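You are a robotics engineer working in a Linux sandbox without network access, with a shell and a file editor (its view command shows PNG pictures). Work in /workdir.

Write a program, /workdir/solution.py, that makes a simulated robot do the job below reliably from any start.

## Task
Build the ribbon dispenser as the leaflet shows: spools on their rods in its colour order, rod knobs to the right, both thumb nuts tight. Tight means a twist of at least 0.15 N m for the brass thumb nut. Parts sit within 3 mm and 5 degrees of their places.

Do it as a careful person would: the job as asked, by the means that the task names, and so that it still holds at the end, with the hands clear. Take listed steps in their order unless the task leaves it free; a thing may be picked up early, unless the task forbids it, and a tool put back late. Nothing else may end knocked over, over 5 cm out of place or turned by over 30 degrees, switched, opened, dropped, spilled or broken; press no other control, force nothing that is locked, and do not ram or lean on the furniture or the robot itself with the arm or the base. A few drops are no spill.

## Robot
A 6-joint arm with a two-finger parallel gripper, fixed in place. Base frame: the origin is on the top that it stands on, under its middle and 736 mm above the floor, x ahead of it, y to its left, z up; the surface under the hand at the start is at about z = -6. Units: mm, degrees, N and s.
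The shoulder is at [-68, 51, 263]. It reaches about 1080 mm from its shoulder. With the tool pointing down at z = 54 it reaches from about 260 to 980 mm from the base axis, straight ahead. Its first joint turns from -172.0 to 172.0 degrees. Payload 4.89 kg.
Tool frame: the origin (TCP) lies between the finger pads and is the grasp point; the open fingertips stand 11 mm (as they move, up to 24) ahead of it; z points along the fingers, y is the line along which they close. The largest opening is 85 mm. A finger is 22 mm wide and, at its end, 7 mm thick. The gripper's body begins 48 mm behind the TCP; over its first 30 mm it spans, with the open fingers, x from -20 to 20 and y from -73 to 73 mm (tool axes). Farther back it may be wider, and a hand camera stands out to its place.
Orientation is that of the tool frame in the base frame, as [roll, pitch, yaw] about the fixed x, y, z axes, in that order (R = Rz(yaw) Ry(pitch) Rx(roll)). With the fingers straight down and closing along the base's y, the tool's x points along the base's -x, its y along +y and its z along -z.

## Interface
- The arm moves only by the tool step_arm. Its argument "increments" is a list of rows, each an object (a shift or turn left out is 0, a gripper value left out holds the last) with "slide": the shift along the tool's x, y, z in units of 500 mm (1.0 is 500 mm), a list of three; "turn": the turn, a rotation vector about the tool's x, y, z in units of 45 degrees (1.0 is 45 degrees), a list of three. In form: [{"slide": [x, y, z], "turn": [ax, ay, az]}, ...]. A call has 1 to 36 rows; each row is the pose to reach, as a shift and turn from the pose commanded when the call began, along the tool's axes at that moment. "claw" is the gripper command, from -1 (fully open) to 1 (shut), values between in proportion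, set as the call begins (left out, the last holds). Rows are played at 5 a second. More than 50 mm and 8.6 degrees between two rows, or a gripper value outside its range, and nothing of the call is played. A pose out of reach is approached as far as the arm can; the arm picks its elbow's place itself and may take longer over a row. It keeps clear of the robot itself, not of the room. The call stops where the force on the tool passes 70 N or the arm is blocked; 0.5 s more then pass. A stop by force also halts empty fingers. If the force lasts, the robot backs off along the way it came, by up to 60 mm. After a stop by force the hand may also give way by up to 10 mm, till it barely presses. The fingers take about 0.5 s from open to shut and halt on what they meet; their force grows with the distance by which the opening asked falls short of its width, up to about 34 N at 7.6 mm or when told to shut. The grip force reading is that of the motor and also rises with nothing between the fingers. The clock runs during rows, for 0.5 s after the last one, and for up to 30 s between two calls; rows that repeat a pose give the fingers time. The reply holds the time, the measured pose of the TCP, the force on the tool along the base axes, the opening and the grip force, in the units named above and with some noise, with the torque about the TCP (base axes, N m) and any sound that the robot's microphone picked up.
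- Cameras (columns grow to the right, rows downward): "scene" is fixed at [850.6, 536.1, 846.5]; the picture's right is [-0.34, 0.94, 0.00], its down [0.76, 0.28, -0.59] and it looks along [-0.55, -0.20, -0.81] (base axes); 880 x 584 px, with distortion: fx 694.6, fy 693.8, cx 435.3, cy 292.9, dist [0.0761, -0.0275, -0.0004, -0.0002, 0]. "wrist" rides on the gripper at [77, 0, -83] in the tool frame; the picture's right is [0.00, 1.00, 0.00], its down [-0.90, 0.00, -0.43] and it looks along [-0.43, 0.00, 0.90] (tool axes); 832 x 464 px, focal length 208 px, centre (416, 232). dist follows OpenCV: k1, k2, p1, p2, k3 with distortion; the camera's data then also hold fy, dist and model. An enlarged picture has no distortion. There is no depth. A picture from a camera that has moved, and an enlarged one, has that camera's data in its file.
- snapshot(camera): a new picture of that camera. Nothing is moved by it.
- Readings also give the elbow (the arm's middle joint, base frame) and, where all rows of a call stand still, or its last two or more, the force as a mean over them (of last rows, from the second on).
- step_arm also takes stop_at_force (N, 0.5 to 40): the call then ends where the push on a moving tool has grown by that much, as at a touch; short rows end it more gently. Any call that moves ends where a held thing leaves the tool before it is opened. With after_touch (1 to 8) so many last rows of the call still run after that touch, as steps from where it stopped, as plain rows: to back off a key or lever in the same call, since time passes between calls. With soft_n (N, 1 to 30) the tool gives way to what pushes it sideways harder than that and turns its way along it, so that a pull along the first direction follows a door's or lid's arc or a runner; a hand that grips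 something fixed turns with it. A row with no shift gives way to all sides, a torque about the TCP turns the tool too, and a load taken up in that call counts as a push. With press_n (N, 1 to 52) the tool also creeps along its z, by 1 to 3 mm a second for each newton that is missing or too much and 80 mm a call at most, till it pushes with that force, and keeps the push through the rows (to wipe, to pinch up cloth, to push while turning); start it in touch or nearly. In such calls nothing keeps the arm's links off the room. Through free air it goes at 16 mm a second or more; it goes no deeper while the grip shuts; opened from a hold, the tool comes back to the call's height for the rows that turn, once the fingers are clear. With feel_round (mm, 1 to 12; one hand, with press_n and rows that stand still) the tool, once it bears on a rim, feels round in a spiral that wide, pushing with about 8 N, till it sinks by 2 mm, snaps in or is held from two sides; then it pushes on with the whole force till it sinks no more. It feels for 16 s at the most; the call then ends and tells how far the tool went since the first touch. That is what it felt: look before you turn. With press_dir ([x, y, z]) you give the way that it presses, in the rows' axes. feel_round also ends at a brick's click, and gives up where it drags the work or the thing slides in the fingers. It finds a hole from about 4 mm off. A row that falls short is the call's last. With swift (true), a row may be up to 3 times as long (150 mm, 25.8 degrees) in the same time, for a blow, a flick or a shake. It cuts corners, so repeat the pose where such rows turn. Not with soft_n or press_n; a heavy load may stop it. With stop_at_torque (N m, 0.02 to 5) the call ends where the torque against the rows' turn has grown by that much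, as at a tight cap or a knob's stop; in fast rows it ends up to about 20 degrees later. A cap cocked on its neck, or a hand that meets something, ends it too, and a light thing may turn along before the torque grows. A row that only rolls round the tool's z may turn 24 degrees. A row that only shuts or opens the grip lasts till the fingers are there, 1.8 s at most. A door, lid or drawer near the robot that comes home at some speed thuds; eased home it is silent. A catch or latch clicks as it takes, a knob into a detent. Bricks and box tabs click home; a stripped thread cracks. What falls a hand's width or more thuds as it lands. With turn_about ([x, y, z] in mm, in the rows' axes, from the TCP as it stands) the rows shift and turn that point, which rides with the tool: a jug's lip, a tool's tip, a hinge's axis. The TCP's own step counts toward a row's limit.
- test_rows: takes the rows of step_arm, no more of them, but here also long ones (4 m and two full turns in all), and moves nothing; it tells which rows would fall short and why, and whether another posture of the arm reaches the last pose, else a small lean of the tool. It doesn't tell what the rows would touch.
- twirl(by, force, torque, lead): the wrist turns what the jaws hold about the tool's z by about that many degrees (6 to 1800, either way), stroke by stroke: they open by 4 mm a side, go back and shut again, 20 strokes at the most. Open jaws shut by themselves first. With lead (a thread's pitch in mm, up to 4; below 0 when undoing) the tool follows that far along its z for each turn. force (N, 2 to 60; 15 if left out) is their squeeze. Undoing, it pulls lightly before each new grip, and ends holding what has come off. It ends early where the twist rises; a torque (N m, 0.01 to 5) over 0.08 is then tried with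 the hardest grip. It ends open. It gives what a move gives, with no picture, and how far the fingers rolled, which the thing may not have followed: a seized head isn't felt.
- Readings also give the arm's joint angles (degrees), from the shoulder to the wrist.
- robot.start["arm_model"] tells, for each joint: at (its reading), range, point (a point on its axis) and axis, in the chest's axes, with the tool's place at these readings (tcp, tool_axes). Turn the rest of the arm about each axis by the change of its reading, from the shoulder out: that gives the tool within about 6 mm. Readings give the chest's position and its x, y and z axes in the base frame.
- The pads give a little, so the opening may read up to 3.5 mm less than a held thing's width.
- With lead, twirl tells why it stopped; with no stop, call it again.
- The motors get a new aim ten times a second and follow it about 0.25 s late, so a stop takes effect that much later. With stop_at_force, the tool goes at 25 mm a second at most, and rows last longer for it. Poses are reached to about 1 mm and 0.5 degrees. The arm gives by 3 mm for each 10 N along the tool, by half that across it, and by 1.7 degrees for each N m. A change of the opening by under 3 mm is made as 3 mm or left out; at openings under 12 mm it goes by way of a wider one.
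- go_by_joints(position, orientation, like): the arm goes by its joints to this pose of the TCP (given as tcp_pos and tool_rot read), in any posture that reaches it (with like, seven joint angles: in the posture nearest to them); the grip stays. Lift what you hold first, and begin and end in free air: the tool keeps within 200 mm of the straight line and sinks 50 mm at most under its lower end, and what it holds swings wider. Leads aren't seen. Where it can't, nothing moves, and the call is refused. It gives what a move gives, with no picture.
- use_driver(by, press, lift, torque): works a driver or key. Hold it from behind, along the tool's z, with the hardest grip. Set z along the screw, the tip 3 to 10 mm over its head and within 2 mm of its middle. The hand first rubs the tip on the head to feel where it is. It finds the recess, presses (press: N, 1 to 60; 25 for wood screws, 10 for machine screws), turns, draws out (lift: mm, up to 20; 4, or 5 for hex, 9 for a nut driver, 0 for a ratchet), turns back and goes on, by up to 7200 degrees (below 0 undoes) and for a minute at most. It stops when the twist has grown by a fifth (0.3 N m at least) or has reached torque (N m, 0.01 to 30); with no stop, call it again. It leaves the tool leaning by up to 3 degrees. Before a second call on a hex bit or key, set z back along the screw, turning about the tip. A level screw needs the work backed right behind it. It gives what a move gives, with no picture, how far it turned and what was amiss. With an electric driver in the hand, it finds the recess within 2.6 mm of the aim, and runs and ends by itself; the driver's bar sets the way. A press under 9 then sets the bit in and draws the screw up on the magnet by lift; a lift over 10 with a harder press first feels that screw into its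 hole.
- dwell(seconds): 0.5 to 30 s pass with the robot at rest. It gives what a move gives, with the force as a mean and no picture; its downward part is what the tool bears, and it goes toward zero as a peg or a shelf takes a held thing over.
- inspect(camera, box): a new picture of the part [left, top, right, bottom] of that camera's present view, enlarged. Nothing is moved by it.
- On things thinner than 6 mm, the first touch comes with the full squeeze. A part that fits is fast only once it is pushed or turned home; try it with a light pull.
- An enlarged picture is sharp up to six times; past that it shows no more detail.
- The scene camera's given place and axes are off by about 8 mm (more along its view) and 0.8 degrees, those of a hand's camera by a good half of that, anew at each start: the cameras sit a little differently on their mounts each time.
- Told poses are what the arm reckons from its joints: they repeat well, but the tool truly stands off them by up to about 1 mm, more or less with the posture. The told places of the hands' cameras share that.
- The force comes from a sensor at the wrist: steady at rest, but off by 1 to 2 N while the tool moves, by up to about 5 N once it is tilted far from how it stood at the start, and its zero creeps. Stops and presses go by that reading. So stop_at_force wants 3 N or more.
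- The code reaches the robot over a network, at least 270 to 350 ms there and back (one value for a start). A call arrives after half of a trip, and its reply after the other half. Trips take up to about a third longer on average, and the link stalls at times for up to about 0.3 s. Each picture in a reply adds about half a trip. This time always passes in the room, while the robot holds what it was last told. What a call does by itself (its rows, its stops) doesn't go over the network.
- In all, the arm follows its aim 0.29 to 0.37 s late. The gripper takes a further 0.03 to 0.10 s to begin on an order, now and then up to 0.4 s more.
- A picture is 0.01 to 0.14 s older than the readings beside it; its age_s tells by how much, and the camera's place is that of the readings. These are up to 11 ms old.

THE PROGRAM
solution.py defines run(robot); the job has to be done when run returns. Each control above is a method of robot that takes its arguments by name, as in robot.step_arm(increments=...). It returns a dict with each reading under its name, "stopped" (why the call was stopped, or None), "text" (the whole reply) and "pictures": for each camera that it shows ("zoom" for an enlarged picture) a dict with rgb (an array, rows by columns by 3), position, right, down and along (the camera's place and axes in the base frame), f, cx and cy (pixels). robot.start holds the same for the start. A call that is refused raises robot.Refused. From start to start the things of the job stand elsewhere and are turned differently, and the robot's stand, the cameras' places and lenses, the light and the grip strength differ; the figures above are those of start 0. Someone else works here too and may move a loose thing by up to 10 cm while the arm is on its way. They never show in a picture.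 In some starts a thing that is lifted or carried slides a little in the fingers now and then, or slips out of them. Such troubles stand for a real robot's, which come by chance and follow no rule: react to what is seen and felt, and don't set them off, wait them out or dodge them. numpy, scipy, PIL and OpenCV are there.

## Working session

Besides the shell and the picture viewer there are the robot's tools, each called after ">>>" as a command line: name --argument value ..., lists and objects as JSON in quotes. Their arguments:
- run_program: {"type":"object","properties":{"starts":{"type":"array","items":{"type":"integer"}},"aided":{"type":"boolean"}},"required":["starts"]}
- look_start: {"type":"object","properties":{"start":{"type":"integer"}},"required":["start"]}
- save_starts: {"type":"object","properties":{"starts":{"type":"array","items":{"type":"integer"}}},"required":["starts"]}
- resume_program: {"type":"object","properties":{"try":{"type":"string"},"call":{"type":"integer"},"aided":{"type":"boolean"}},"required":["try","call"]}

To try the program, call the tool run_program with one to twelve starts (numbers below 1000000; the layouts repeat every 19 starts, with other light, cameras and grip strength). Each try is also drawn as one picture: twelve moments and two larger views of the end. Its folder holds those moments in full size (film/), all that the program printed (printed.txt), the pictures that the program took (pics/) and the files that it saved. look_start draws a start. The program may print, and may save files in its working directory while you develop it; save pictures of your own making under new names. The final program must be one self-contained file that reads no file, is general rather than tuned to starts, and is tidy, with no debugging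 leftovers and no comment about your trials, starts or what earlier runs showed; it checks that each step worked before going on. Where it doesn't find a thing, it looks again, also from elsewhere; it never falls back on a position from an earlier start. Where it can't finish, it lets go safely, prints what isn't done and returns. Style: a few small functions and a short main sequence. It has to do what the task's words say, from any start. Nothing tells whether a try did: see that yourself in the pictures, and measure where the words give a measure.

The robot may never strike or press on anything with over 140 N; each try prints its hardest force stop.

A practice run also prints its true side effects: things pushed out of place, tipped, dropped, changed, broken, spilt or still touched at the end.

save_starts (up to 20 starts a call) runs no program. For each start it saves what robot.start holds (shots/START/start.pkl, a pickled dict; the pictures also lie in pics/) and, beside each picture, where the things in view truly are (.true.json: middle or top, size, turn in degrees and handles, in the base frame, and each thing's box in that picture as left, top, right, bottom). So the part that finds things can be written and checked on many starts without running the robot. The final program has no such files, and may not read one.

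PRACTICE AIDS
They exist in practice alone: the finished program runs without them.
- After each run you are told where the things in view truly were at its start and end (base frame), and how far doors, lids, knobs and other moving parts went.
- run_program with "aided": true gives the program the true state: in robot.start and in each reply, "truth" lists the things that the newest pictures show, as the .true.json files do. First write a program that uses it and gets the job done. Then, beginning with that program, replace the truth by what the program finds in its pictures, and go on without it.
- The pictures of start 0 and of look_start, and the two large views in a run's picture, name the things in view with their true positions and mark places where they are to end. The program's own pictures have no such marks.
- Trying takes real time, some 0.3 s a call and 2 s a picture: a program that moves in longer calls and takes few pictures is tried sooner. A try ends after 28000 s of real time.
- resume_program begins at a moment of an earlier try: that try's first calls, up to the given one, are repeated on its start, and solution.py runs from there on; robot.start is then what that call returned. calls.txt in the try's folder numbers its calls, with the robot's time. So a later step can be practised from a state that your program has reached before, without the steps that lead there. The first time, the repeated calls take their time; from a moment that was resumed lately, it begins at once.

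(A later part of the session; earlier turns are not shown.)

```bash
cd /workdir && cat src/c_vision.py src/d_arm.py
```

```text
# ---------------------------------------------------------------- seeing

def blur(image, sigma):
    return cv2.GaussianBlur(image, (0, 0), sigma)


def sample(image, pixels):
    """The image's values at an array of (column, row) places."""
    count = pixels.size // 2
    places = np.resize(np.float32(pixels), (count // 512 + 1, 512, 2))
    values = cv2.remap(image, places, None, cv2.INTER_LINEAR)
    return values.reshape(-1, *image.shape[2:])[:count].reshape(pixels.shape[:-1] + image.shape[2:])


def edge_field(rgb):
    """Per pixel, the cosine and sine of twice the angle of a sharp edge's normal, else zeros."""
    image = blur(np.float32(rgb), 0.8)
    gx, gy = (cv2.Scharr(image, cv2.CV_32F, *order, scale=1 / 32) for order in ((1, 0), (0, 1)))
    field = np.dstack([(gx * gx - gy * gy).sum(2), (2 * gx * gy).sum(2)])
    power, near = norm(field, axis=2), np.ones((5, 5), np.uint8)
    grain = (1.2 + 0.012 * image.mean(2)) ** 2
    return field / (cv2.dilate(power, near) + 4 * cv2.erode(power, near) + grain)[..., None]


def white_of(rgb):
    """The tint of most of a picture."""
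    pixels = np.float32(rgb[::8, ::8].reshape(-1, 3))
    pixels = np.vstack([pixels[(pixels.max(1) < 250) & (pixels.min(1) > 60)], np.ones(3)])
    return np.median(pixels / pixels.mean(1, keepdims=True), 0)


def doubled(normal):
    return np.stack([normal[..., 0] ** 2 - normal[..., 1] ** 2, 2 * normal[..., 0] * normal[..., 1]], -1)


def across(direction):
    return unit(np.stack([-direction[..., 1], direction[..., 0]], -1))


class View:
    """A picture with its camera."""

    def __init__(self, picture, mount=np.eye(4)):
        self.rgb, self.focal, self.white = picture["rgb"], picture["f"], white_of(picture["rgb"])
        self.centre = np.array([picture["cx"], picture["cy"]]) - 0.5
        self.told = shift(*picture["position"])
        axes = np.column_stack([picture["right"], picture["down"], picture["along"]])
        self.told[:3, :3] = Rotation.from_matrix(axes).as_matrix()
        self.pose = self.told @ mount
        self.field = edge_field(self.rgb)
        self.clear = np.pad(np.ones(np.subtract(self.rgb.shape[:2], 8), np.uint8), 4)
        self.screens, self.layers = [], {}

    def project(self, points):
        local = (points - self.pose[:3, 3]) @ self.pose[:3, :3]
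        return self.centre + self.focal * local[..., :2] / np.maximum(local[..., 2:], 1)

    def scale(self, points):
        """Pixels per millimetre at these points."""
        return self.focal / np.maximum((points - self.pose[:3, 3]) @ self.pose[:3, 2], 1)

    def shows(self, points):
        return sample(self.clear, self.project(points)) > 0

    def colours(self, points):
        """Hue, saturation and brightness at these points."""
        rgb = np.float32(sample(self.rgb, self.project(points)) / self.white)
        return np.moveaxis(cv2.cvtColor(rgb.reshape(1, -1, 3), cv2.COLOR_RGB2HSV).reshape(rgb.shape), -1, 0)

    def hide(self, solids):
        for corners in solids:
            hull = cv2.convexHull(np.int32(self.project(corners)))
            cv2.fillConvexPoly(self.clear, hull, 0)
        self.field *= self.clear[..., None]

    def layer(self, middle, reach):
        """The edge field, in cells of 2 mm, of the picture laid onto the level plane through a point."""
        if (*middle, reach) not in self.layers:
            line = np.arange(-reach, reach + 1.0)
            pixels = self.project(np.dstack([*np.meshgrid(line, line), np.zeros((len(line),) * 2)]) + middle)
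            field = edge_field(sample(self.rgb, pixels)) * sample(self.clear, pixels)[..., None]
            self.layers[(*middle, reach)] = cv2.split(blur(field, 1.5)[::2, ::2])
        return self.layers[(*middle, reach)]

    def facing(self, shape, pose):
        """The rows of a shape that show from here, with the outlines of shafts put in place."""
        rays = unit(apply(inv(pose), self.pose[:3, 3]) - shape[:, :3])
        shape = shape.copy()
        shape[:, :3] += shape[:, 12:] * unit(np.cross(shape[:, 3:6], rays))
        front = np.maximum((shape[:, 6:9] * rays).sum(1), (shape[:, 9:12] * rays).sum(1)) > 0.1
        front &= self.shows(apply(pose, shape[:, :3]))
        lines = apply(pose, shape[:, None, :3] + np.arange(2, 130, 4)[:, None] * rays[:, None])
        for screen, half in self.screens:
            if apart(screen, pose) > 15:
                front &= distances(lines, screen, half).min(1) > 0
        return shape[front]

    def draw(self, shape, poses):
        """The pixels of a shape's points in one or many poses, and the edges' normals there."""
        axes = np.swapaxes(poses[..., :3, :3], -1, -2)
        points = shape[:, :3] @ axes + poses[..., None, :3, 3]
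        pixels = self.project(points)
        return pixels, across(self.project(points + 0.1 * shape[:, 3:6] @ axes) - pixels)

    def match(self, shape, pose, reach):
        """For each row, the pixel of a like edge within reach (mm), its normal, and whether there is one."""
        pixels, normals = self.draw(shape, pose)
        span = np.maximum(reach * self.scale(apply(pose, shape[:, :3])), 1.2)[:, None]

        def likeness(steps):
            places = pixels[:, None] + steps[..., None] * normals[:, None]
            return (sample(self.field, places) * doubled(normals)[:, None]).sum(2)

        line = np.linspace(-1, 1, 41)
        best = (likeness(span * line) * (1 - 0.5 * line ** 2)).argmax(1)
        steps = span * line[best, None] + 2 * line
        weights = likeness(steps)
        found = weights[:, 20] > 0.3
        weights = np.maximum(weights - 0.6 * weights[:, 20:21], 1e-6)
        step = (steps * weights).sum(1) / weights.sum(1)
        return pixels + step[:, None] * normals, normals, found & (abs(step) < span[:, 0])


def sweep(view, kind, rest, ground, reach, count):
    """The likeliest poses of a thing that rests in a certain way within reach of a point on the board."""
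    shape = moved(kind.shape, rest.pose)
    shape = shape[(abs(shape[:, 5]) < 0.7) & (shape[:, [8, 11]].max(1) > 0.4)]
    shape[:, :2] += shape[:, 12:] * across(shape[:, 3:5])
    shape = shape[np.linspace(0, len(shape) - 1, min(len(shape), 70)).astype(int)]
    margin, cells = int(norm(kind.half) / 2) + 2, reach + 1
    layers = [view.layer(ground + (0, 0, z), reach + 2 * margin) for z in 3 * np.round(shape[:, 2] / 3)]
    line = np.arange(-reach, reach + 1.0, 2)
    places = np.dstack([*np.meshgrid(line, line), np.zeros((cells, cells))]) + ground
    period = next(angle for angle in (10, 180, 360)
                  if any(np.allclose(turn(z=angle) @ rest.pose, rest.pose @ twin) for twin in kind.twins))
    best, best_turn = np.zeros((cells, cells), np.float32), np.zeros((cells, cells))
    for angle in range(0, period, 4 if max(kind.half) > 30 else 10):
        turned, score = moved(shape, turn(z=angle)), np.zeros_like(best)
        corners = np.round(turned[:, :2] / 2).astype(int) + margin
        for (column, row), layer, weights in zip(corners, layers, doubled(across(turned[:, 3:5]))):
            for field, weight in zip(layer, weights / len(shape)):
                cv2.scaleAdd(field[row:row + cells, column:column + cells], weight, score, score)
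        better = score > np.maximum(best, 0.035)
        if better.any():
            spots = places[better][:, None] + apply(turn(z=angle) @ rest.pose, kind.spots)
            better[better] = kind.looks(*view.colours(spots))
        best[better], best_turn[better] = score[better], angle
    peaks = (best == cv2.dilate(best, np.ones((9, 9)))) & (best > 0)
    order = np.argsort(-best[peaks])[:count]
    return [shift(*place) @ turn(z=angle) @ rest.pose
            for place, angle in zip(places[peaks][order], best_turn[peaks][order])]


def settle(views, shape, pose, spread):
    """The step from a pose that best covers edges, by random search; spread is in the axes of the pose."""
    def cover(view, rows, poses, softness):
        pixels, normals = view.draw(rows, poses)
        return (sample(blur(view.field, softness * view.scale(pose[:3, 3])), pixels) * doubled(normals)).sum((1, 2))

    shown = [(view, rows) for view in views if len(rows := view.facing(shape, pose)) >= 8]
    if not shown:
        return np.zeros(6)
    random = np.random.default_rng(0)
    steps = random.normal(size=(1500, 6)) * spread
    for softness in (1.5, 1.0, 0.7, 0.5, 0.3):
        score = sum(cover(view, rows, pose @ offset(steps), softness) for view, rows in shown)
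        best = steps[np.argsort(-score)[:20]]
        jitter = 0.6 * best.std(0) + 0.02 * np.array(spread)
        steps = np.vstack([best, best[random.integers(0, 10, 400)] + random.normal(size=(400, 6)) * jitter])
    return best[0]


def refine(views, shape, pose, spread, reaches, first_step=(0,) * 6, mount_spread=(0,) * 6):
    """Least-squares fit of a pose, and of the camera's mount if that is given a spread, to edges."""
    spreads = np.r_[spread, mount_spread]
    free, cameras = spreads > 0, [view.pose for view in views]

    def assume(values):
        steps = np.zeros(12)
        steps[free] = values * spreads[free]
        for view, camera in zip(views, cameras):
            view.pose = camera @ offset(steps[6:])
        return pose @ offset(steps[:6])

    def misses(values, matches, reach):
        placed = assume(values)
        gaps = [((view.project(apply(placed, points)) - pixels) * normals).sum(1) / view.scale(apply(placed, points))
                for view, points, pixels, normals in matches]
        gaps = np.concatenate(gaps) * 4 / reach
        return np.r_[0.4 * np.sign(gaps) * np.sqrt(np.log1p(gaps ** 2)), values]

    values = np.r_[first_step, np.zeros(6)][free] / spreads[free]
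    for reach in reaches:
        placed, matches = assume(values), []
        for view in views:
            rows = view.facing(shape, placed)
            if len(rows):
                pixels, normals, found = view.match(rows, placed, reach)
                matches.append((view, rows[found, :3], pixels[found], normals[found]))
        if matches:
            values = least_squares(misses, values, args=(matches, reach), max_nfev=20).x
    return assume(values)


def support(view, shape, pose):
    """The share of a shape's edges that the picture shows where they should be."""
    rows = view.facing(shape, pose)
    return view.match(rows, pose, 0.7)[2].sum() / max(len(rows), 0.16 * len(shape)) if len(rows) else 0.0


def fit(view, shape, pose, spread, reaches=(1.5, 0.8)):
    """The support for, and the pose of, a shape that is expected near a pose."""
    pose = refine([view], shape, pose, spread, reaches, settle([view], shape, pose, spread))
    return support(view, shape, pose), pose


def trace(view, shape, seen, pose):
    """The edges of a shape that a picture shows at one pose, shifted so as to lie exactly on it at another."""
    rows = view.facing(shape, seen)
    pixels, _, found = view.match(rows, seen, 0.8)
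    points = apply(pose, rows[:, :3])
    points += (pixels - view.project(points)) / view.scale(points)[:, None] @ view.pose[:3, :2].T
    return np.c_[apply(inv(pose), points), rows[:, 3:12], np.zeros(len(rows))][found]


def name_of(view, kind, pose):
    """What the thing at a pose is called, if its colours suit its kind."""
    colours = view.colours(apply(pose, kind.spots))
    if not kind.looks(*colours):
        return None
    return list(RIBBONS)[ribbon_gaps(*colours[:2]).argmin()] if kind is SPOOL else kind.name


def best_first(entries):
    return sorted(entries, key=lambda entry: -entry[0])


def find_parts(view, ground, reach):
    """All parts that lie as they are laid out, within reach of a point on the board."""
    fits = [(*fit(view, kind.shape, pose, rest.play), kind, rest) for kind in KINDS.values() for rest in kind.rests
            for pose in sweep(view, kind, rest, ground, reach, 6)]
    found = []
    for share, pose, kind, rest in best_first(fits):
        name = name_of(view, kind, pose)
        if name and share > kind.support and all(apart(pose, other.pose) > 22 for other in found):
            found.append(Part(name, kind, squared(kind, pose), rest.play))
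    return found


def find_fallen(views, name, last, ground, others):
    """The poses, best first, that several views suggest for a part last seen at a pose; others are those like it."""
    def is_it(pose):
        rays = [unit(place[:3, 3] - views[0].pose[:3, 3]) for place in (pose, *others)]
        distinct = all(norm(ray - rays[0]) > 0.05 for ray in rays[1:])
        return distinct and any(name_of(view, kind, pose) == name for view in views)

    def match_all(pose, reaches, first_step=(0,) * 6):
        pose = refine(views, kind.shape, pose, (8,) * 6, reaches, first_step)
        return np.mean([support(view, kind.shape, pose) for view in views]), squared(kind, pose)

    kind = KINDS.get(name, SPOOL)
    fits = [match_all(last, (1.5, 0.8), settle(views, kind.shape, last, (3,) * 6))]
    for view in views[0], views[-1]:
        guesses = [fit(view, kind.shape, pose, rest.play) for rest in fallen_rests(kind)
                   for pose in list(filter(is_it, sweep(view, kind, rest, ground, 120, 40)))[:2]]
        for _, pose in best_first(guesses)[:5]:
            ray = unit(pose[:3, 3] - view.pose[:3, 3])
            fits += [match_all(shift(*depth * ray) @ pose, (3, 2, 1.2, 0.8)) for depth in range(-16, 17, 8)]
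    for _ in range(2):
        fits = [entry for entry in best_first(fits) if is_it(entry[1])]
        fits += [match_all(pose, (1.2, 0.8), settle(views, kind.shape, pose, (4,) * 6)) for _, pose in fits[:6]]
    return [Part(name, kind, pose) for share, pose in best_first(fits) if share > 0.55 and is_it(pose)]


def find_base(view, ground, reach, spread):
    """The support for, and the pose of, the dispenser's base within reach of a point on the board."""
    fits = [fit(view, BASE.shape, pose, spread, (3, 1.5))
            for rest in BASE.rests for pose in sweep(view, BASE, rest, ground, reach, 3)]
    return best_first(fits + [(0, shift(*ground))])[0]


# ---------------------------------------------------------------- the arm

FIRST_AXIS, WRIST_OFFSET, HAND_LENGTH = np.array([60.0, 0.0]), 134.0, 256.0


class Trouble(Exception):
    """A step has not worked."""


def homeward(pose):
    """The heading at which the last joint stands in the middle of its range, at a pose's place."""
    spoke = pose[:2, 3] - FIRST_AXIS
    return bearing(spoke) + 180 - np.degrees(np.arcsin(WRIST_OFFSET / max(norm(spoke), WRIST_OFFSET)))


def heading_and_tilt(pose):
    """A tool pose's heading, counted from where the last joint is centred, and its tilt as a rotation vector."""
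    axis = np.cross((0, 0, -1), pose[:3, 2])
    tilt = unit(axis) * np.degrees(np.arctan2(norm(axis), -pose[2, 2]))
    home = homeward(pose)
    return np.r_[home + wrap(bearing((turn(*-tilt) @ pose)[:, 0]) - home), tilt]


def uncramped(pose):
    """A tool pose, shifted outward if the wrist is so near that the arm would meet the robot's body."""
    wrist = apply(pose, (0, 0, -HAND_LENGTH))
    spoke, least = wrist[:2] - FIRST_AXIS, 285 + 0.45 * max(275 - wrist[2], 0)
    return shift(*unit(spoke) * max(least - norm(spoke), 0)) @ pose


def line_of_poses(start, goal, step):
    a, b = (np.r_[pose[:3, 3], heading_and_tilt(pose)] for pose in (start, goal))
    count = int(max(norm(b[:3] - a[:3]) / step, (abs(b[3] - a[3]) + norm(b[4:] - a[4:])) / 8.4)) + 1
    poses = [start]
    for p in np.linspace(a, b, count + 1)[1:]:
        way = between(poses[-1], uncramped(shift(*p[:3]) @ turn(*p[4:]) @ pointing(p[3])))
        poses += list(poses[-1] @ offset(np.linspace(0 * way, way, int(norm(way[:3]) / step) + 2)[1:]))
    return poses[1:]


def path_through(poses, step):
    path = [poses[0]]
    for goal in poses[1:]:
        path += line_of_poses(path[-1], uncramped(goal), step)
    return path[1:]


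def rows_of(steps):
    return [{"slide": (step[:3] / 500).tolist(), "turn": (step[3:] / 45).tolist()} for step in steps]


class Arm:
    """Moves to poses given in the base frame and takes pictures with the hand's camera."""

    def __init__(self, robot):
        self.robot, self.reply = robot, robot.start
        self.aim = self.pose
        self.lens = View(robot.start["pictures"]["wrist"])
        self.camera, self.mount = inv(self.pose) @ self.lens.told, np.eye(4)

    @property
    def pose(self):
        pose = shift(*self.reply["tcp_pos"])
        pose[:3, :3] = Rotation.from_euler("xyz", self.reply["tool_rot"], degrees=True).as_matrix()
        return pose

    @property
    def opening(self):
        return self.reply["opening"]

    def can_reach(self, *goals):
        poses, steps = path_through((self.aim, *goals), 45), [np.zeros(6)]
        for pose in poses[::-(len(poses) // 36 + 1)][::-1]:
            step = between(self.aim, pose)
            if norm(step[3:] - steps[-1][3:]) > 180:
                step[3:] -= 360 * unit(step[3:])
            steps.append(step)
        try:
            return "every row is in reach" in self.robot.test_rows(increments=rows_of(steps[1:]))["text"]
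        except self.robot.Refused:
            return False

    def play(self, steps, opening=None, **options):
        """Plays shifts and turns from the present aim; tells whether something stopped them."""
        if opening is not None:
            options["claw"] = 1 - 2 * opening / 85
        try:
            self.reply = self.robot.step_arm(increments=rows_of(steps), **options)
        except self.robot.Refused as refusal:
            raise Trouble("a move was refused") from refusal
        short = "out of reach" in self.reply["text"]
        self.aim = self.pose if short or self.reply["stopped"] else self.aim @ offset(steps[-1])
        if short:
            raise Trouble("a pose is out of reach")
        return bool(self.reply["stopped"])

    def go(self, *goals, step=45.0, **options):
        """Goes through goals on straight lines and comes to rest; tells whether something stopped it."""
        poses = path_through((self.aim, *goals), step)
        poses += poses[-1:] * 2
        while poses:
            steps = [between(self.aim, pose) for pose in poses[:36]]
            steps = list(itertools.takewhile(lambda six: norm(six[3:]) < 170, steps))
            if self.play(steps, **options):
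                return True
            poses = poses[len(steps):]
        error = between(self.aim, self.pose)
        self.aim = self.aim @ offset(error if norm(error[:3]) > 1.5 else error / 2)
        return False

    def move(self, *goals, **options):
        """Goes through goals that should be free."""
        if self.go(*goals, **options):
            raise Trouble(f"a move was stopped ({self.reply['stopped']})")

    def move_exactly(self, goal, **options):
        """Goes to a goal gently, and once more while the joints have come to rest beside it."""
        for _ in range(4):
            self.move(goal, step=5, stop_at_force=5, **options)
            if norm(between(goal, self.pose)[:3]) < 0.7:
                return

    def nudge(self, direction, distance):
        """Goes a short way, and makes up for what the joints fall short of it or overrun it."""
        start = self.pose[:3, 3]
        for _ in range(5):
            rest = distance - (self.pose[:3, 3] - start) @ direction
            if abs(rest) < 0.3 or self.go(shift(*rest * direction) @ self.aim, step=3, stop_at_force=4):
                return

    def grip(self, opening):
        self.play(np.zeros((2, 6)), opening)

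    def look(self, middle, half):
        """An enlarged picture of a space of this half size round a pose."""
        self.lens.pose = self.pose @ self.camera @ self.mount
        corners = self.lens.project(apply(middle, unit(block(*[(-1, 0, 1)] * 3)) * half))
        size = np.array(self.lens.rgb.shape[1::-1])
        low = np.clip(corners.min(0), 0, size - 80)
        high = np.clip(corners.max(0), low + 80, size)
        reply = self.robot.inspect(camera="wrist", box=[int(value) for value in (*low, *high)])
        view = View(reply["pictures"]["zoom"], self.mount)
        view.hide(apply(self.pose, solid) for solid in finger_solids(self.opening))
        return view
```

```bash
cd /workdir && cat src/e_bench.py src/f_handling.py
```

```text
# ---------------------------------------------------------------- the bench

TRAVEL_HEIGHT = 150.0
LOOKOUTS = (-190, -30), (0, -100), (190, -30), (290, -110), (290, 40), (0, 40), (-260, 20), (-230, -150)
PAIRS = "panel", "rod", "nut"
STUDS = shift(-50, -70), shift(50, -70)
LEAFLET = shift(0, 330), (260, 150, 270)


def gaze(target, distance, lean, swing=0.0):
    """A tool pose from which the camera has a target in view."""
    return shift(*target[:3, 3]) @ pointing(homeward(target) + swing, lean) @ shift(0.6 * lean - 35, 0, 83 - distance)


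class Bench:
    """What the robot knows of the work: where the dispenser and the parts are, and what the hand holds."""

    def __init__(self, robot):
        self.arm = Arm(robot)
        self.board = self.base = None       # the dispenser's frame, as first seen and now
        self.loose, self.racks = [], []
        self.built = []                     # parts with their poses in the dispenser's frame
        self.held = None
        self.lost = {}                      # by name, where a part was last if it fell or was missed
        self.upset = set()                  # the names of parts that may no longer lie as they were laid out
        self.failed_grips = []              # tool poses that were chosen but have not given a hold
        self.overview = None

    def on_board(self, pose):
        return shift(*pose[:2, 3], self.board[2, 3]) @ turn(z=bearing(pose[:, 0]))

    def over_base(self, points):
        return (abs(apply(inv(self.base), points)[..., :2]) < BASE.half[:2]).all(-1).any()

    def parts(self):
        """All parts that are not in the hand."""
        return [part._replace(pose=self.base @ part.pose) for part in self.built] + self.loose

    def solids(self):
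        return [(part.pose, part.kind.half) for part in self.parts()]

    def clearance(self, points, own=None):
        """How near points come to anything but the board and the part at own."""
        solids = [solid for solid in self.solids() if own is None or apart(solid[0], own) > 8] + self.racks
        solids += [(self.base, BASE.half), (self.board @ LEAFLET[0], LEAFLET[1])]
        solids += [(self.base @ stud, (5, 5, 50)) for stud in STUDS]
        return min(distances(points, *solid).min() for solid in solids)

    def could_lie(self, part):
        """Tells whether a part would neither float nor be sunk into something."""
        points = apply(part.pose, body_points(part.kind.half))
        room, height = self.clearance(points, part.pose), points[:, 2].min() - self.board[2, 3]
        return height > -10 and room > (-20 if part.kind is PANEL else -12) and min(room, height) < 7

    def look(self, middle, half):
        view = self.arm.look(middle, half)
        view.screens = self.solids()
        if self.held:
            view.screens.append((self.arm.pose @ self.held.pose, self.held.part.kind.half))
        return view

    def travel(self, goal, **options):
        """Goes up, across and down to a goal."""
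        height = max(self.board[2, 3] + TRAVEL_HEIGHT, min(self.arm.aim[2, 3], goal[2, 3]))
        first, last = (shift(z=max(height - pose[2, 3], 0)) @ pose for pose in (self.arm.aim, goal))
        self.arm.move(first, first, last, last, goal, **options)

    def views_of(self, ground, reach, *ways):
        """Yields views of the board from those of these distances, leans and swings that are free and in reach."""
        for goal in (gaze(ground, *way) for way in ways):
            if self.clearance(apply(goal, hand_points(85))) > -20 and self.arm.can_reach(shift(z=40) @ goal, goal):
                self.travel(goal, opening=85)
                yield self.arm.look(ground, (reach, reach, 0))

    def sight_base(self):
        """Finds the base roughly with the scene camera, and takes the hand over it, high above the leaflet."""
        height, width = self.arm.robot.start["pictures"]["scene"]["rgb"].shape[:2]
        self.arm.move(shift(z=380 - self.arm.aim[2, 3]) @ self.arm.aim, opening=85)
        for swing in (0, 35, -70):
            self.arm.move(turn(z=swing) @ self.arm.aim)
            view = View(self.arm.robot.inspect(camera="scene", box=[0, 0, width, height])["pictures"]["zoom"])
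            share, pose = find_base(view, np.array([400.0, 0, 0]), 600, (5, 5, 6, 0, 0, 2))
            if share > 0.8:
                self.board = self.base = pose
                return self.arm.move(shift(z=380 - pose[2, 3]) @ gaze(pose, 83, 0, -90))
        raise Trouble("the base is not in sight")

    def calibrate(self):
        """Finds the base and the true mount of the hand's camera from five views of the base."""
        middle, views, poses = self.base @ shift(z=22), [], []
        for lean, swing in ((0, -90), (35, -90), (0, 0), (35, 90), (0, 90)):
            self.arm.move(gaze(middle, 200, lean, swing))
            views.append(self.arm.look(middle, (130, 130, 0)))
            share, pose = find_base(views[-1], self.base[:3, 3], 120, (5, 5, 8, 1, 1, 2))
            if share < 0.6:
                raise Trouble("the base is not where it was seen")
            poses.append(pose)
        terms = np.vstack([np.c_[np.eye(3), -view.pose[:3, :3]] for view in views])
        places = np.linalg.lstsq(terms, np.concatenate([pose[:3, 3] for pose in poses]), rcond=None)[0]
        for view in views:
            view.pose = view.pose @ shift(*places[3:])
        pose = refine(views, BASE.shape, shift(*places[:3]) @ turn(z=bearing(poses[-1][:, 0])),
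                      (5, 5, 5, 0, 0, 2), (4, 2, 1, 0.7), mount_spread=(5, 5, 5, 1, 1, 1))
        if min(support(view, BASE.shape, pose) for view in views) < 0.72:
            self.base = self.on_board(poses[-1])
            raise Trouble("the views of the base do not agree")
        self.board = self.base = pose
        self.arm.mount = inv(views[0].told) @ views[0].pose

    def look_at_base(self):
        """Measures the base afresh, as it is loose."""
        view = self.look(self.base @ shift(z=22), (115, 135, 0))
        for play in (1.5, 6):
            share, pose = fit(view, BASE.shape, self.on_board(self.base), (play, play, 0.2, 0, 0, play / 2))
            if share > 0.6 and apart(pose, self.base) < 2 * play:
                self.base = pose
                return
        self.travel(gaze(self.base, 330, 0))
        view = self.look(self.base, (230, 230, 0))
        view.screens, others = [], view.screens[len(self.built):]
        pose = find_base(view, self.on_board(self.base)[:3, 3], 130, (3, 3, 3, 0, 0, 2))[1]
        view.screens = [(pose @ part.pose, part.kind.half) for part in self.built] + others
        if support(view, BASE.shape, pose) > 0.7:
            self.base = self.on_board(pose)
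        raise Trouble("the base is not where it was")

    def survey(self, spot):
        """Looks down on a spot; notes and returns the loose parts round it."""
        ground = self.on_board(spot)
        view = next(self.views_of(ground, 185, (340, 15), (300, 0), (280, 30), (260, -15), (300, 30, -90)), None)
        if not view:
            return []
        seen = [part for part in find_parts(view, ground[:3, 3], 180) if not self.over_base(part.pose[:3, 3])]

        def outdated(old):
            gone = apart(old.pose, ground) < 150 and view.shows(apply(old.pose, old.kind.shape[:, :3])).all()
            return gone or any(apart(old.pose, new.pose) < 22 or old.name == new.name in RIBBONS for new in seen)

        self.loose, self.overview = seen + [part for part in self.loose if not outdated(part)], view
        return seen

    def examine(self, name, spot, others):
        """Looks from several sides for a part that may lie in any way near a spot; notes and returns it."""
        ground = self.on_board(spot)
        ways = (250, 5), (250, 30), (230, 35, -90), (240, -15), (230, 35, 90), (230, 30, -45)
        views = list(itertools.islice(self.views_of(ground, 130, *ways), 3))
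        if len(views) < 2:
            return None
        for view in views:
            view.screens = [(self.base @ part.pose, part.kind.half) for part in self.built]
        part = next(filter(self.could_lie, find_fallen(views, name, spot, ground[:3, 3], others)), None)
        if part:
            self.loose = [old for old in self.loose if old.name != name or apart(old.pose, part.pose) > 22]
            self.lost[name] = part.pose
        return part

    def locate(self, name):
        """Looks for a part where it was last seen, then all over the board."""
        known = sorted((part.pose for part in self.loose if part.name == name), key=lambda pose: apart(pose, self.base))
        others = [self.base @ part.pose for part in self.built if part.name == name]
        spots = known + [self.board @ shift(*place) for place in LOOKOUTS]
        if name in self.lost:
            spots, others = [self.lost[name]] + spots, (others + known)[:1] if name in PAIRS else []
            self.upset.add(name)
        for spot in [] if name in self.upset else spots:
            found = [part for part in self.survey(spot) if part.name == name]
            if found:
                return min(found, key=lambda part: apart(part.pose, spot))
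        for spot in spots:
            hints = [part.pose for part in self.survey(spot)
                     if part.name == name and all(apart(part.pose, other) > 15 for other in others)]
            for place in hints + [spot]:
                part = self.examine(name, place, others)
                if part:
                    return part
        raise Trouble("the part is not to be found")


# ---------------------------------------------------------------- handling

# The part as it lay, the grip on it, its pose in the tool frame and its edges as the camera sees them.
Hold = namedtuple("Hold", "part grip pose edges")


def is_handy(tool):
    """Tells whether the arm's joints have some play left at a tool pose."""
    return abs(heading_and_tilt(tool)[0] - homeward(tool)) < 160 and apart(uncramped(shift(z=-12) @ tool), tool) == 0


def best_reachable(arm, choices):
    """Of (merit, tool pose, choice) entries, the best choice that the arm reaches."""
    for _, tool, choice in best_first(entry for entry in choices if is_handy(entry[1]))[:80]:
        if arm.can_reach(shift(z=110) @ tool @ shift(z=-65), shift(z=-10) @ tool):
            return choice
    raise Trouble("there is no room for the hand")


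def regrips(grip):
    return 1 + regrips(grip.then) if grip.then else 0


def choose_grip(bench, part, grips, heading):
    """The grip on a part that has room, is quick to use and lies near a heading, with the part's turn for it."""
    choices = []
    for rank, grip in enumerate(grips):
        hand = np.vstack([hand_points(grip.opening), hand_points(grip.width + 2)])
        effort = min(4 * rank, 4 + rank / 2) + 5 * regrips(grip)
        for twin in part.kind.twins:
            tool = part.pose @ twin @ grip.tool
            points = apply(tool, hand)
            if tool[2, 2] < -0.47 and points[:, 2].min() > bench.board[2, 3] - 1:
                room = bench.clearance(points, part.pose)
                detour = abs(wrap(heading_and_tilt(tool)[0] - bearing(bench.base[:, 0]) - heading))
                failures = sum(norm(between(tool, earlier)) < 15 for earlier in bench.failed_grips)
                merit = min(4 * room, room + 6, 14) - effort - detour / 60 - 12 * abs(tool[2, 1]) - 8 * failures
                if room > -6:
                    choices.append((merit, tool, (grip, twin)))
    grip, twin = best_reachable(bench.arm, choices)
    bench.failed_grips.append(part.pose @ twin @ grip.tool)
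    return grip, twin


def free_place(bench, kind, source, grip):
    """A pose on the front of the board to put a part down at, with room for this grip and the next."""
    def way(pose):
        return apart(pose, source) + apart(pose, bench.base @ shift(y=-120)) + 2 * norm(between(source, pose)[3:])

    def is_free(pose):
        handy = all(is_handy(pose @ each.tool) for each in grips)
        return handy and bench.clearance(apply(pose, body), source) > 8 and room(pose) > 4

    def room(pose):
        return min(bench.clearance(apply(pose, points), source), 12)

    grips, body = (grip, grip.then or grip), body_points(kind.half)
    points = np.vstack([body, *(apply(each.tool, hand_points(each.opening)) for each in grips)])
    poses = [bench.board @ shift(x, y) @ turn(z=heading) @ grip.put_down
             for x in range(-240, 321, 20) for y in range(-150, -49, 20) for heading in range(0, 360, 45)]
    choices = []
    for pose in itertools.islice(filter(is_free, sorted(poses, key=way)), 80):
        seen = bench.overview.shows(apply(pose, body)).all()
        choices.append((room(pose) + 10 * seen - way(pose) / 60, pose @ grip.tool, pose))
    return best_reachable(bench.arm, choices)


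def hover_over(bench, part, grip, twin):
    """Holds the open hand over a part; returns the part's pose, turned for the grip, as seen from there."""
    kind, pose, turned = part.kind, part.pose, part.pose @ twin
    bench.travel(shift(z=55) @ turned @ grip.tool, opening=grip.opening)
    for _ in range(4):
        share, seen = fit(bench.look(pose, np.add(kind.half, 25)), kind.shape, pose, part.play)
        if share < 0.55:
            break
        turned = min((squared(kind, seen) @ each for each in kind.twins), key=lambda new: norm(between(turned, new)[3:]))
        if apart(seen, pose) < 3:
            return turned
        pose = seen
        bench.arm.move(shift(z=55) @ turned @ grip.tool)
    raise Trouble("the part is not where it was")


def pick(bench, part, grip, twin):
    """Takes hold of a part, and notes how it looks in the fingers."""
    arm, shape = bench.arm, part.kind.shape
    bench.loose, bench.lost[part.name] = [other for other in bench.loose if other is not part], part.pose
    pose = hover_over(bench, part, grip, twin)
    arm.move(shift(z=50) @ pose @ grip.tool)
    arm.move_exactly(pose @ grip.tool)
    arm.grip(0)
    slack = between(arm.pose, pose @ grip.tool) * (1, 0, 1, 0, 1, 0)
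    held = bench.held = Hold(part._replace(pose=pose), grip, offset(slack) @ inv(grip.tool), shape)
    view = view_of_held(bench)
    share, seen = fit(view, shape, arm.pose @ held.pose, (0.7,) * 6)
    if share < 0.4:
        part_with(bench)
        raise Trouble("the part sits amiss in the fingers")
    bench.failed_grips.pop()
    centred = shift(y=(inv(arm.pose) @ seen - held.pose)[1, 3]) @ held.pose
    bench.held = held._replace(pose=centred, edges=trace(view, shape, seen, arm.pose @ centred))


def part_with(bench):
    """Notes that the held part no longer goes with the hand."""
    if bench.held:
        bench.lost[bench.held.part.name], bench.held = bench.arm.pose @ bench.held.pose, None


def still_holding(bench):
    if bench.held and abs(bench.arm.opening - bench.held.grip.width) > 3.5:
        part_with(bench)
    return bench.held is not None


def view_of_held(bench):
    if not still_holding(bench):
        raise Trouble("the part is not in the fingers")
    return bench.arm.look(bench.arm.pose @ bench.held.pose, np.add(bench.held.part.kind.half, 15))


def look_at_held(bench):
    """Measures how far the part has slid in the fingers."""
    view, tool, held = view_of_held(bench), bench.arm.pose, bench.held
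    shape = moved(held.edges, held.pose)
    share, pose = fit(view, shape, tool, (0, 0.3, 0, 0, 0, 0))
    slid_share, slid_pose = fit(view, shape, tool, (4, 0.3, 4, 0, 5, 0))
    if slid_share > share + 0.06:
        share, pose = slid_share, slid_pose
    if share < 0.45:
        raise Trouble("the part has slid too far in the fingers")
    bench.held = held._replace(pose=inv(tool) @ pose @ held.pose)


def low_route(bench, goal):
    """A straight way to a goal, lifted no more than it takes for the hand and its load to clear things."""
    load = apply(bench.held.pose, body_points(bench.held.part.kind.half))
    points = np.vstack([hand_points(bench.arm.opening), load])

    def is_clear(pose):
        placed = apply(pose, points)
        return min(bench.clearance(placed), placed[:, 2].min() - bench.board[2, 3]) > 6

    poses = [bench.arm.aim] + line_of_poses(bench.arm.aim, goal, 15)
    lifts = [next((z for z in range(0, 150, 4) if is_clear(shift(z=z) @ pose)), 150) for pose in poses]
    lifts = [min(max(lifts[:index + 3]), max(lifts[max(index - 2, 0):])) for index in range(len(lifts))]
    route = [shift(z=z) @ pose for z, pose in zip(lifts, poses)]
    return [route[0], *route, route[-1], goal]


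def carry(bench, pose):
    """Takes the held part to a pose in free air, and looks how it then sits in the fingers."""
    goal = pose @ inv(bench.held.pose)
    route = low_route(bench, goal)
    if bench.arm.can_reach(*route):
        bench.arm.move(*route, step=16)
    else:
        bench.travel(goal, step=25)
    look_at_held(bench)


def guide(bench, pose):
    """Takes the held part a short way, gently."""
    bench.arm.move_exactly(pose @ inv(bench.held.pose))


def height_over(bench, pose):
    if not still_holding(bench):
        raise Trouble("the part is not in the fingers")
    return (bench.arm.pose @ bench.held.pose - pose)[2, 3]


def lower(bench, pose, force):
    """Lowers the held part till it touches; tells how far it then is above a pose."""
    if not bench.arm.go(shift(z=-5 - force / 2) @ pose @ inv(bench.held.pose), step=2, stop_at_force=force):
        raise Trouble("nothing is felt under the part")
    return height_over(bench, pose)


def insert(bench, pose, depth, force):
    """Lets the held part down into or onto what takes it, feeling round if it catches."""
    arm = bench.arm
    guide(bench, shift(z=depth + 3) @ pose)
    if lower(bench, pose, force) > 2.5:
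        arm.play(np.zeros((2, 6)), press_n=force, feel_round=3, press_dir=(-arm.aim[2, :3]).tolist())
        arm.aim = arm.pose
        if height_over(bench, pose) > 2.5:
            raise Trouble("the part does not go in")


def release(bench, spread=8):
    """Opens the fingers a little and draws them back."""
    arm = bench.arm
    arm.grip(min(arm.opening + spread, 85))
    part_with(bench)
    arm.move(arm.aim @ shift(z=-60), step=12)


def put_down(bench, pose):
    carry(bench, shift(z=21) @ pose)
    insert(bench, pose, 18, 4)
    release(bench, 14)


def take(bench, part, heading):
    """Gets a part into a grip in which it can be fitted, putting it down in between if need be."""
    grip, twin = choose_grip(bench, part, part.kind.grips, heading)
    while grip.then:
        pose = free_place(bench, part.kind, part.pose @ twin, grip)
        pick(bench, part, grip, twin)
        put_down(bench, pose)
        level = 1 - abs(pose[2, :3])
        if level.min() > 0.02:
            raise Trouble("the part lay askew and has been laid flat")
        part = part._replace(pose=pose, play=np.r_[5 * level, 3 - 3 * level].round())
        grip, twin = choose_grip(bench, part, [grip.then], heading)
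    pick(bench, part, grip, twin)


def misfit(bench, part):
    """How far the camera sees a part from its place, along the dispenser's axes; infinite if it is not seen."""
    pose = bench.base @ part.pose
    view = bench.look(pose, np.add(part.kind.half, 25))
    share, seen = fit(view, part.kind.shape, pose, (*1.5 - 1.2 * abs(pose[2, :3]), 0.7, 0.7, 0.7))
    return (inv(bench.base) @ seen - part.pose)[:3, 3] if share > 0.4 else np.full(3, np.inf)


def confirm(bench, part):
    """Counts a part as built if it is seen at its place, from here or else from above."""
    bench.lost[part.name] = bench.base @ part.pose
    if norm(misfit(bench, part)) > 3.5:
        bench.travel(gaze(bench.base @ part.pose, 170, 10), opening=85)
        bench.look_at_base()
        if norm(misfit(bench, part)) > 3.5:
            raise Trouble(f"the {part.kind.name} does not sit at its place")
    bench.built.append(part)
    del bench.lost[part.name]


def let_go(bench):
    """Puts what the hand holds back where it lay, or else beside the base, and draws the hand back."""
    with suppress(Trouble):
        if still_holding(bench):
            kind, pose = bench.held.part.kind, bench.held.part.pose
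            if bench.over_base(apply(pose, body_points(kind.half))):
                pose = free_place(bench, kind, pose, bench.held.grip)
            return put_down(bench, pose)
    with suppress(Trouble):
        if bench.arm.opening < 80:
            release(bench)
```

```bash
cd /workdir && cat src/x_debug.py tools/build.sh tools/prep.py tools/ev.py; ls runs | tail -30
```

```text
# ---- debug
import pickle, sys
np.set_printoptions(suppress=True,precision=1,linewidth=200)
LOG=[]; DBG={'bench':None,'calls':0}
def note(*a):
    with open('debug.txt','a') as f: print(*a,file=f)
def dump(p):
    with open('log.pkl','ab') as f: pickle.dump(p,f)
def W(pose):
    b=DBG['bench']; B=np.eye(4) if b is None or b.board is None else b.board
    return inv(B)@pose
def who(n=2):
    f=sys._getframe(n); out=[]
    while f and f.f_code.co_name not in('build','run'):
        if f.f_code.co_name[0] not in '_<' and f.f_code.co_name not in('go','move'): out.append(f.f_code.co_name)
        f=f.f_back
    return '<'.join(out[:2])
class Spy:
    def __init__(s,r): s.r=r; s.last=None
    def __getattr__(s,n):
        a=getattr(s.r,n)
        if n in('start','Refused'): return a
        def _f(**k):
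            s.last=a(**k); DBG['calls']+=1
            if n=='step_arm': DBG['move']=DBG['calls']
            if n=='test_rows' and 'every row is in reach' not in s.last['text']: note('  test_rows',who(),s.last['text'][:160].replace('\n',' '))
            return s.last
        return _f
_binit=Bench.__init__
def _dinit(self,robot):
    if RESUME: robot.start['pictures']=robot.snapshot(camera='wrist')['pictures']
    DBG['bench']=self; self.board=None; _binit(self,Spy(robot))
    if RESUME:
        s=pickle.loads(RESUME); up=lambda L:[Part(n,KINDS[k],p,pl) for n,k,p,pl in L]
        self.board,self.base,self.arm.mount,self.loose,self.built,self.racks,self.lost=s['board'],s['base'],s['mount'],up(s['loose']),up(s['built']),s['racks'],s['lost']; DBG['calls']=s['state']+1
Bench.__init__=_dinit
_look=Arm.look
def _dlook(self,*a,**k):
    v=_look(self,*a,**k); r=self.robot.last
    p=dict(r['pictures']['zoom']); p.update(tool=self.pose,opening=self.opening,mount=self.mount,truth=r.get('truth'),board=DBG['bench'].board,held=DBG['bench'].held and DBG['bench'].held.pose)
    p['rgb']=cv2.imencode('.png',p['rgb'])[1]
    v.number=len(LOG); v.truth=r.get('truth'); LOG.append(0); dump(p)
    return v
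Arm.look=_dlook
_fit=fit
def fit(view,shape,pose,spread,*a):
    u,q=_fit(view,shape,pose,spread,*a); w=who()
    if 'find_' in w or not hasattr(view,'number'): return u,q
    dump(dict(fit=view.number,shape=np.float32(shape),pose=q,prior=pose,screens=view.screens,who=w))
    c=q@DBG['bench'].held.pose if 'look_at_held' in w else q
    if 'base' in w.split('<')[0]: c=c@shift(z=25)
    t=''
    if view.truth:
        th=min(view.truth,key=lambda t:norm(np.array(t['centre'])-c[:3,3]))
        t=f"-true {th['name'][:10]} {W(c)[:3,3]-W(shift(*th['centre']))[:3,3]} tilt {th['tilt']}"
    note(f'  FIT v{view.number} {w} {u:.2f}',W(c)[:3,3],'d',between(pose,q),t)
    return u,q
_play=Arm.play
def _dplay(self,steps,*a,**k):
    try: return _play(self,steps,*a,**k)
    finally:
        r=self.reply; p=W(self.pose); R=W(np.eye(4))[:3,:3]
        extra=[l for l in r['text'].split('\n') if l.split(':')[0] not in ('time','tcp_pos','tool_rot','ft_force','ft_torque','opening','finger_force','joint angles','elbow','chest position','chest axes',"joints allow a turn about the tool's z of",'mean force','stops so far') and 'changed by as much' not in l]
        if WATCH: extra+=[str(W(shift(*t['centre']))[:3,3])+(f"y{t['yaw']:.0f}t{t['tilt']}" if 'base' in t['name'] else '') for t in r.get('truth') or [] if any(w in t['name'] for w in WATCH)]
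        note(f"    #{DBG['calls']} t{r['time']:.0f}",who(),p[:3,3],'F',R@r['ft_force'],f"Tz {r['ft_torque'][2]}",'op',r['opening'],'STOP' if r['stopped'] else '',*[e[:150] for e in extra])
Arm.play=_dplay
_survey=Bench.survey
def _dsurvey(self,spot):
    seen=_survey(self,spot)
    note(f'  SURVEY v{self.overview.number}',*[f"{p.name}{'^' if abs(p.pose[2,2])<.5 else ''}{W(p.pose)[:2,3].round().astype(int)}" for p in seen])
    return seen
Bench.survey=_dsurvey
_examine=Bench.examine
def _dexamine(self,name,spot,others):
    n0=len(LOG); p=_examine(self,name,spot,others); n=n0+1
    if len(LOG)<n0+2: note('  EXAMINE no views'); return p
    dump(dict(examine=n-1,count=len(LOG)-n0,last=spot,name=name,ground=self.on_board(spot),others=others,screens=[(self.base@q.pose,q.kind.half) for q in self.built]))
    if p:
        for k in range(n0,len(LOG)): dump(dict(fit=k,shape=np.float32(p.kind.shape),pose=p.pose,screens=[],who='examine'))
    note(f'  EXAMINE v{n-1}',name,p and f"{W(p.pose)[:3,3].round()} h{bearing(W(p.pose)[:,0]):.0f} {p.pose[2,:3].round(1)}",'true',*[f"{W(shift(*t['centre']))[:3,3].round()}t{t['tilt']}" for t in self.arm.robot.last.get('truth') or [] if name in t['name']])
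    return p
Bench.examine=_dexamine
_tighten=tighten
def tighten(arm,zero):
    g=_tighten(arm,zero); note(f'  TIGHT {g:.2f} zero {zero}',arm.reply['finger_force']); return g
def _wrapstep(f):
    def _g(bench,*a):
        note('STEP',f.__name__,*[x for x in a if isinstance(x,(str,int,float))],len(bench.built),'call',DBG.get('move'))
        pk=lambda L:[(p.name,p.kind.name,p.pose,p.play) for p in L]
        dump(dict(state=DBG.get('move'),board=bench.board,base=bench.base,mount=bench.arm.mount,loose=pk(bench.loose),built=pk(bench.built),racks=bench.racks,lost=bench.lost))
        return f(bench,*a)
    return _g
get_bearings,fit_panel,fit_spool,fit_rod,fit_bar,fit_nut,inspect_work=map(_wrapstep,(get_bearings,fit_panel,fit_spool,fit_rod,fit_bar,fit_nut,inspect_work))
_print=print
def print(*a,**k):
    if 'file' in k or 'was stopped (None' not in a[0]: _print(*a,**k)
    if 'file' not in k: note('PRINT',*a)
# drops of my own: INJECT maps a kind to the way (mm) after successive picks (None: no drop)
INJECT={}; CHANCE=0; MAXDROPS=2; RESUME=None; WATCH=(); UPTO=13
_steps=steps
def steps(): return list(_steps())[:UPTO]
_pick=pick
def pick(bench,part,grip,twin):
    DBG['drop']=None
    note('  PICK',part.name,'grip',[g is grip for g in part.kind.grips].index(True),between(bench.board,part.pose@twin@grip.tool)[:3],heading_and_tilt(part.pose@twin@grip.tool))
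    _pick(bench,part,grip,twin); q=INJECT.get(part.kind.name)
    rng=DBG.setdefault('rng',np.random.default_rng(int(abs(bench.board[0,3])*1000))); key=('n',len(bench.built))
    ch=CHANCE.get(part.kind.name,0) if isinstance(CHANCE,dict) else CHANCE
    if rng.random()<ch and DBG.get(key,0)<MAXDROPS:
        DBG[key]=DBG.get(key,0)+1; far=apart(part.pose,bench.base)
        DBG['drop']=rng.uniform(3,dict(panel=far+20,spool=far+100,rod=170,bar=far+90,nut=far+40)[part.kind.name] if not grip.then else 170)
    if q:
        t=q.pop(0)
        if t is not None: DBG['drop']=t
_play2=Arm.play
def _iplay(self,steps,*a,**k):
    b=DBG['bench']; t=DBG.get('drop')
    if t is not None and b.held and not a:
        way=np.cumsum(norm(np.diff(np.array([np.zeros(6),*steps])*(1,1,1,.5,.5,.5),axis=0),axis=1)); DBG['drop']=t-way[-1]
    if t is not None and b.held and not a and way[-1]>t:
        n=int(np.clip((way<t).sum(),1,len(steps))); DBG['drop']=None
        _play2(self,steps[:n],**k); note('INJECT',b.held.part.name,W(self.pose@b.held.pose)[:3,3])
        more=[between(offset(steps[n-1]),offset(s)) for s in steps[n:n+2]] or [np.zeros(6)]
        _play2(self,more,min(self.opening+5,85),**k); return True
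    return _play2(self,steps,*a,**k)
Arm.play=_iplay
#!/bin/bash
cd /workdir; if [ "$1" = final ]; then cat src/[a-w]_*.py > solution.py; else cat src/[a-x]_*.py > solution.py; fi; python3 -m pyflakes solution.py 2>/dev/null; python3 -c "import solution"; rm -rf __pycache__; wc -l solution.py
# prep.py [RUN CALL] ['python line' ...]: debug build, optionally with the bench's state at a step of an earlier run
import os,sys,pickle
os.system('/workdir/tools/build.sh'); a=sys.argv[1:]; out=open('/workdir/solution.py','a')
if a and '=' not in a[0]:
    f=open(f'/workdir/runs/{a[0]}/log.pkl','rb')
    while (p:=pickle.load(f)).get('state')!=int(a[1]): pass
    print('RESUME=',pickle.dumps(p),file=out); a=a[2:]
for l in a: print(l,file=out)
# ev.py runs...: end errors from the truth of the last pictures (aided) or from the program's own last fits
exec(open('/workdir/tools/dev.py').read())
import re
T={'teal':[(-23.5,47,51.5)],'purple':[(0,47,51.5)],'blue':[(23.5,47,51.5)],'pink':[(-23.5,-13,51.5)],'red':[(0,-13,51.5)],'yellow':[(23.5,-13,51.5)],
'panel':[(-40.5,17,37.5),(40.5,17,37.5)],'rod':[(5,47,53),(5,-13,53)],'bar':[(0,-70,34.5)],'nut':[(-50,-70,46.5),(50,-70,46.5)]}
def short(n):
    for k in T:
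        if k in n.split(): return k
for run in sys.argv[1:]:
    run=run.rstrip('/').split('/')[-1]
    P=[p for p in load(run) if 'rgb' in p]; d=open(f'/workdir/runs/{run}/debug.txt').read(); s=''
    tr=P[-1].get('truth')
    if tr:
        b=[t for t in tr if 'dispenser' in t['name']][0]; B=shift(*b['centre'])@shift(z=-25)@turn(z=b['yaw'])
        if abs(wrap(b['yaw']-bearing(P[-1]['board'][:,0])))>90: B=B@turn(z=180)
        for t in tr:
            k=short(t['name'])
            if k:
                e=min((apply(inv(B),t['centre'])-q for q in T[k]),key=norm)
                s+=f"{k[:3]} {e[0]:.1f}/{norm(e):.1f}{'!!' if norm(e)>2.5 else ''} "
    fin=d[d.rfind('STEP inspect'):]
    X=lambda t:[float(x.split()[0]) for x in re.findall(r'misfit\S* \S+ \[[^\]]*\] d \[([^\]]*)',t)]
    Z=lambda t:[float(x.split()[2]) for x in re.findall(r'misfit\S* \S+ \[[^\]]*\] d \[([^\]]*)',t)]
    first=re.findall(r'misfit<centre_row \S+ \[[^\]]*\] d \[([^\]]*)',d); first=' '.join(f'{a.split()[2]},{b.split()[2]},{-float(c.split()[0])}' for a,b,c in zip(first[::3],first[1::3],first[2::3]))
    own=f"rods {first}->{[-X(fin)[i] for i in (5,9)]} spools {[Z(fin)[i] for i in (2,4,6,8)]}" if len(X(fin))>12 else ''
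    print(run,s,own,'| tight',*re.findall(r'TIGHT (\S+)',d),'| min misfit',min(re.findall(r'misfit\S* (\S+)',d)),'| feel',d.count('since the first touch'),*re.findall(r'heard: (\w+)',d))
024_start12
024_start7
025_start12
026_start12
027_start12
028_start16
028_start8
029_start8
030_start8
031_start0
031_start10
031_start4
031_start6
032_start1
032_start3
033_start0
033_start10
033_start4
033_start6
034_start11
034_start2
034_start4
034_start9
035_start11
036_start4
037_start4
038_start13
038_start14
038_start17
038_start5
```

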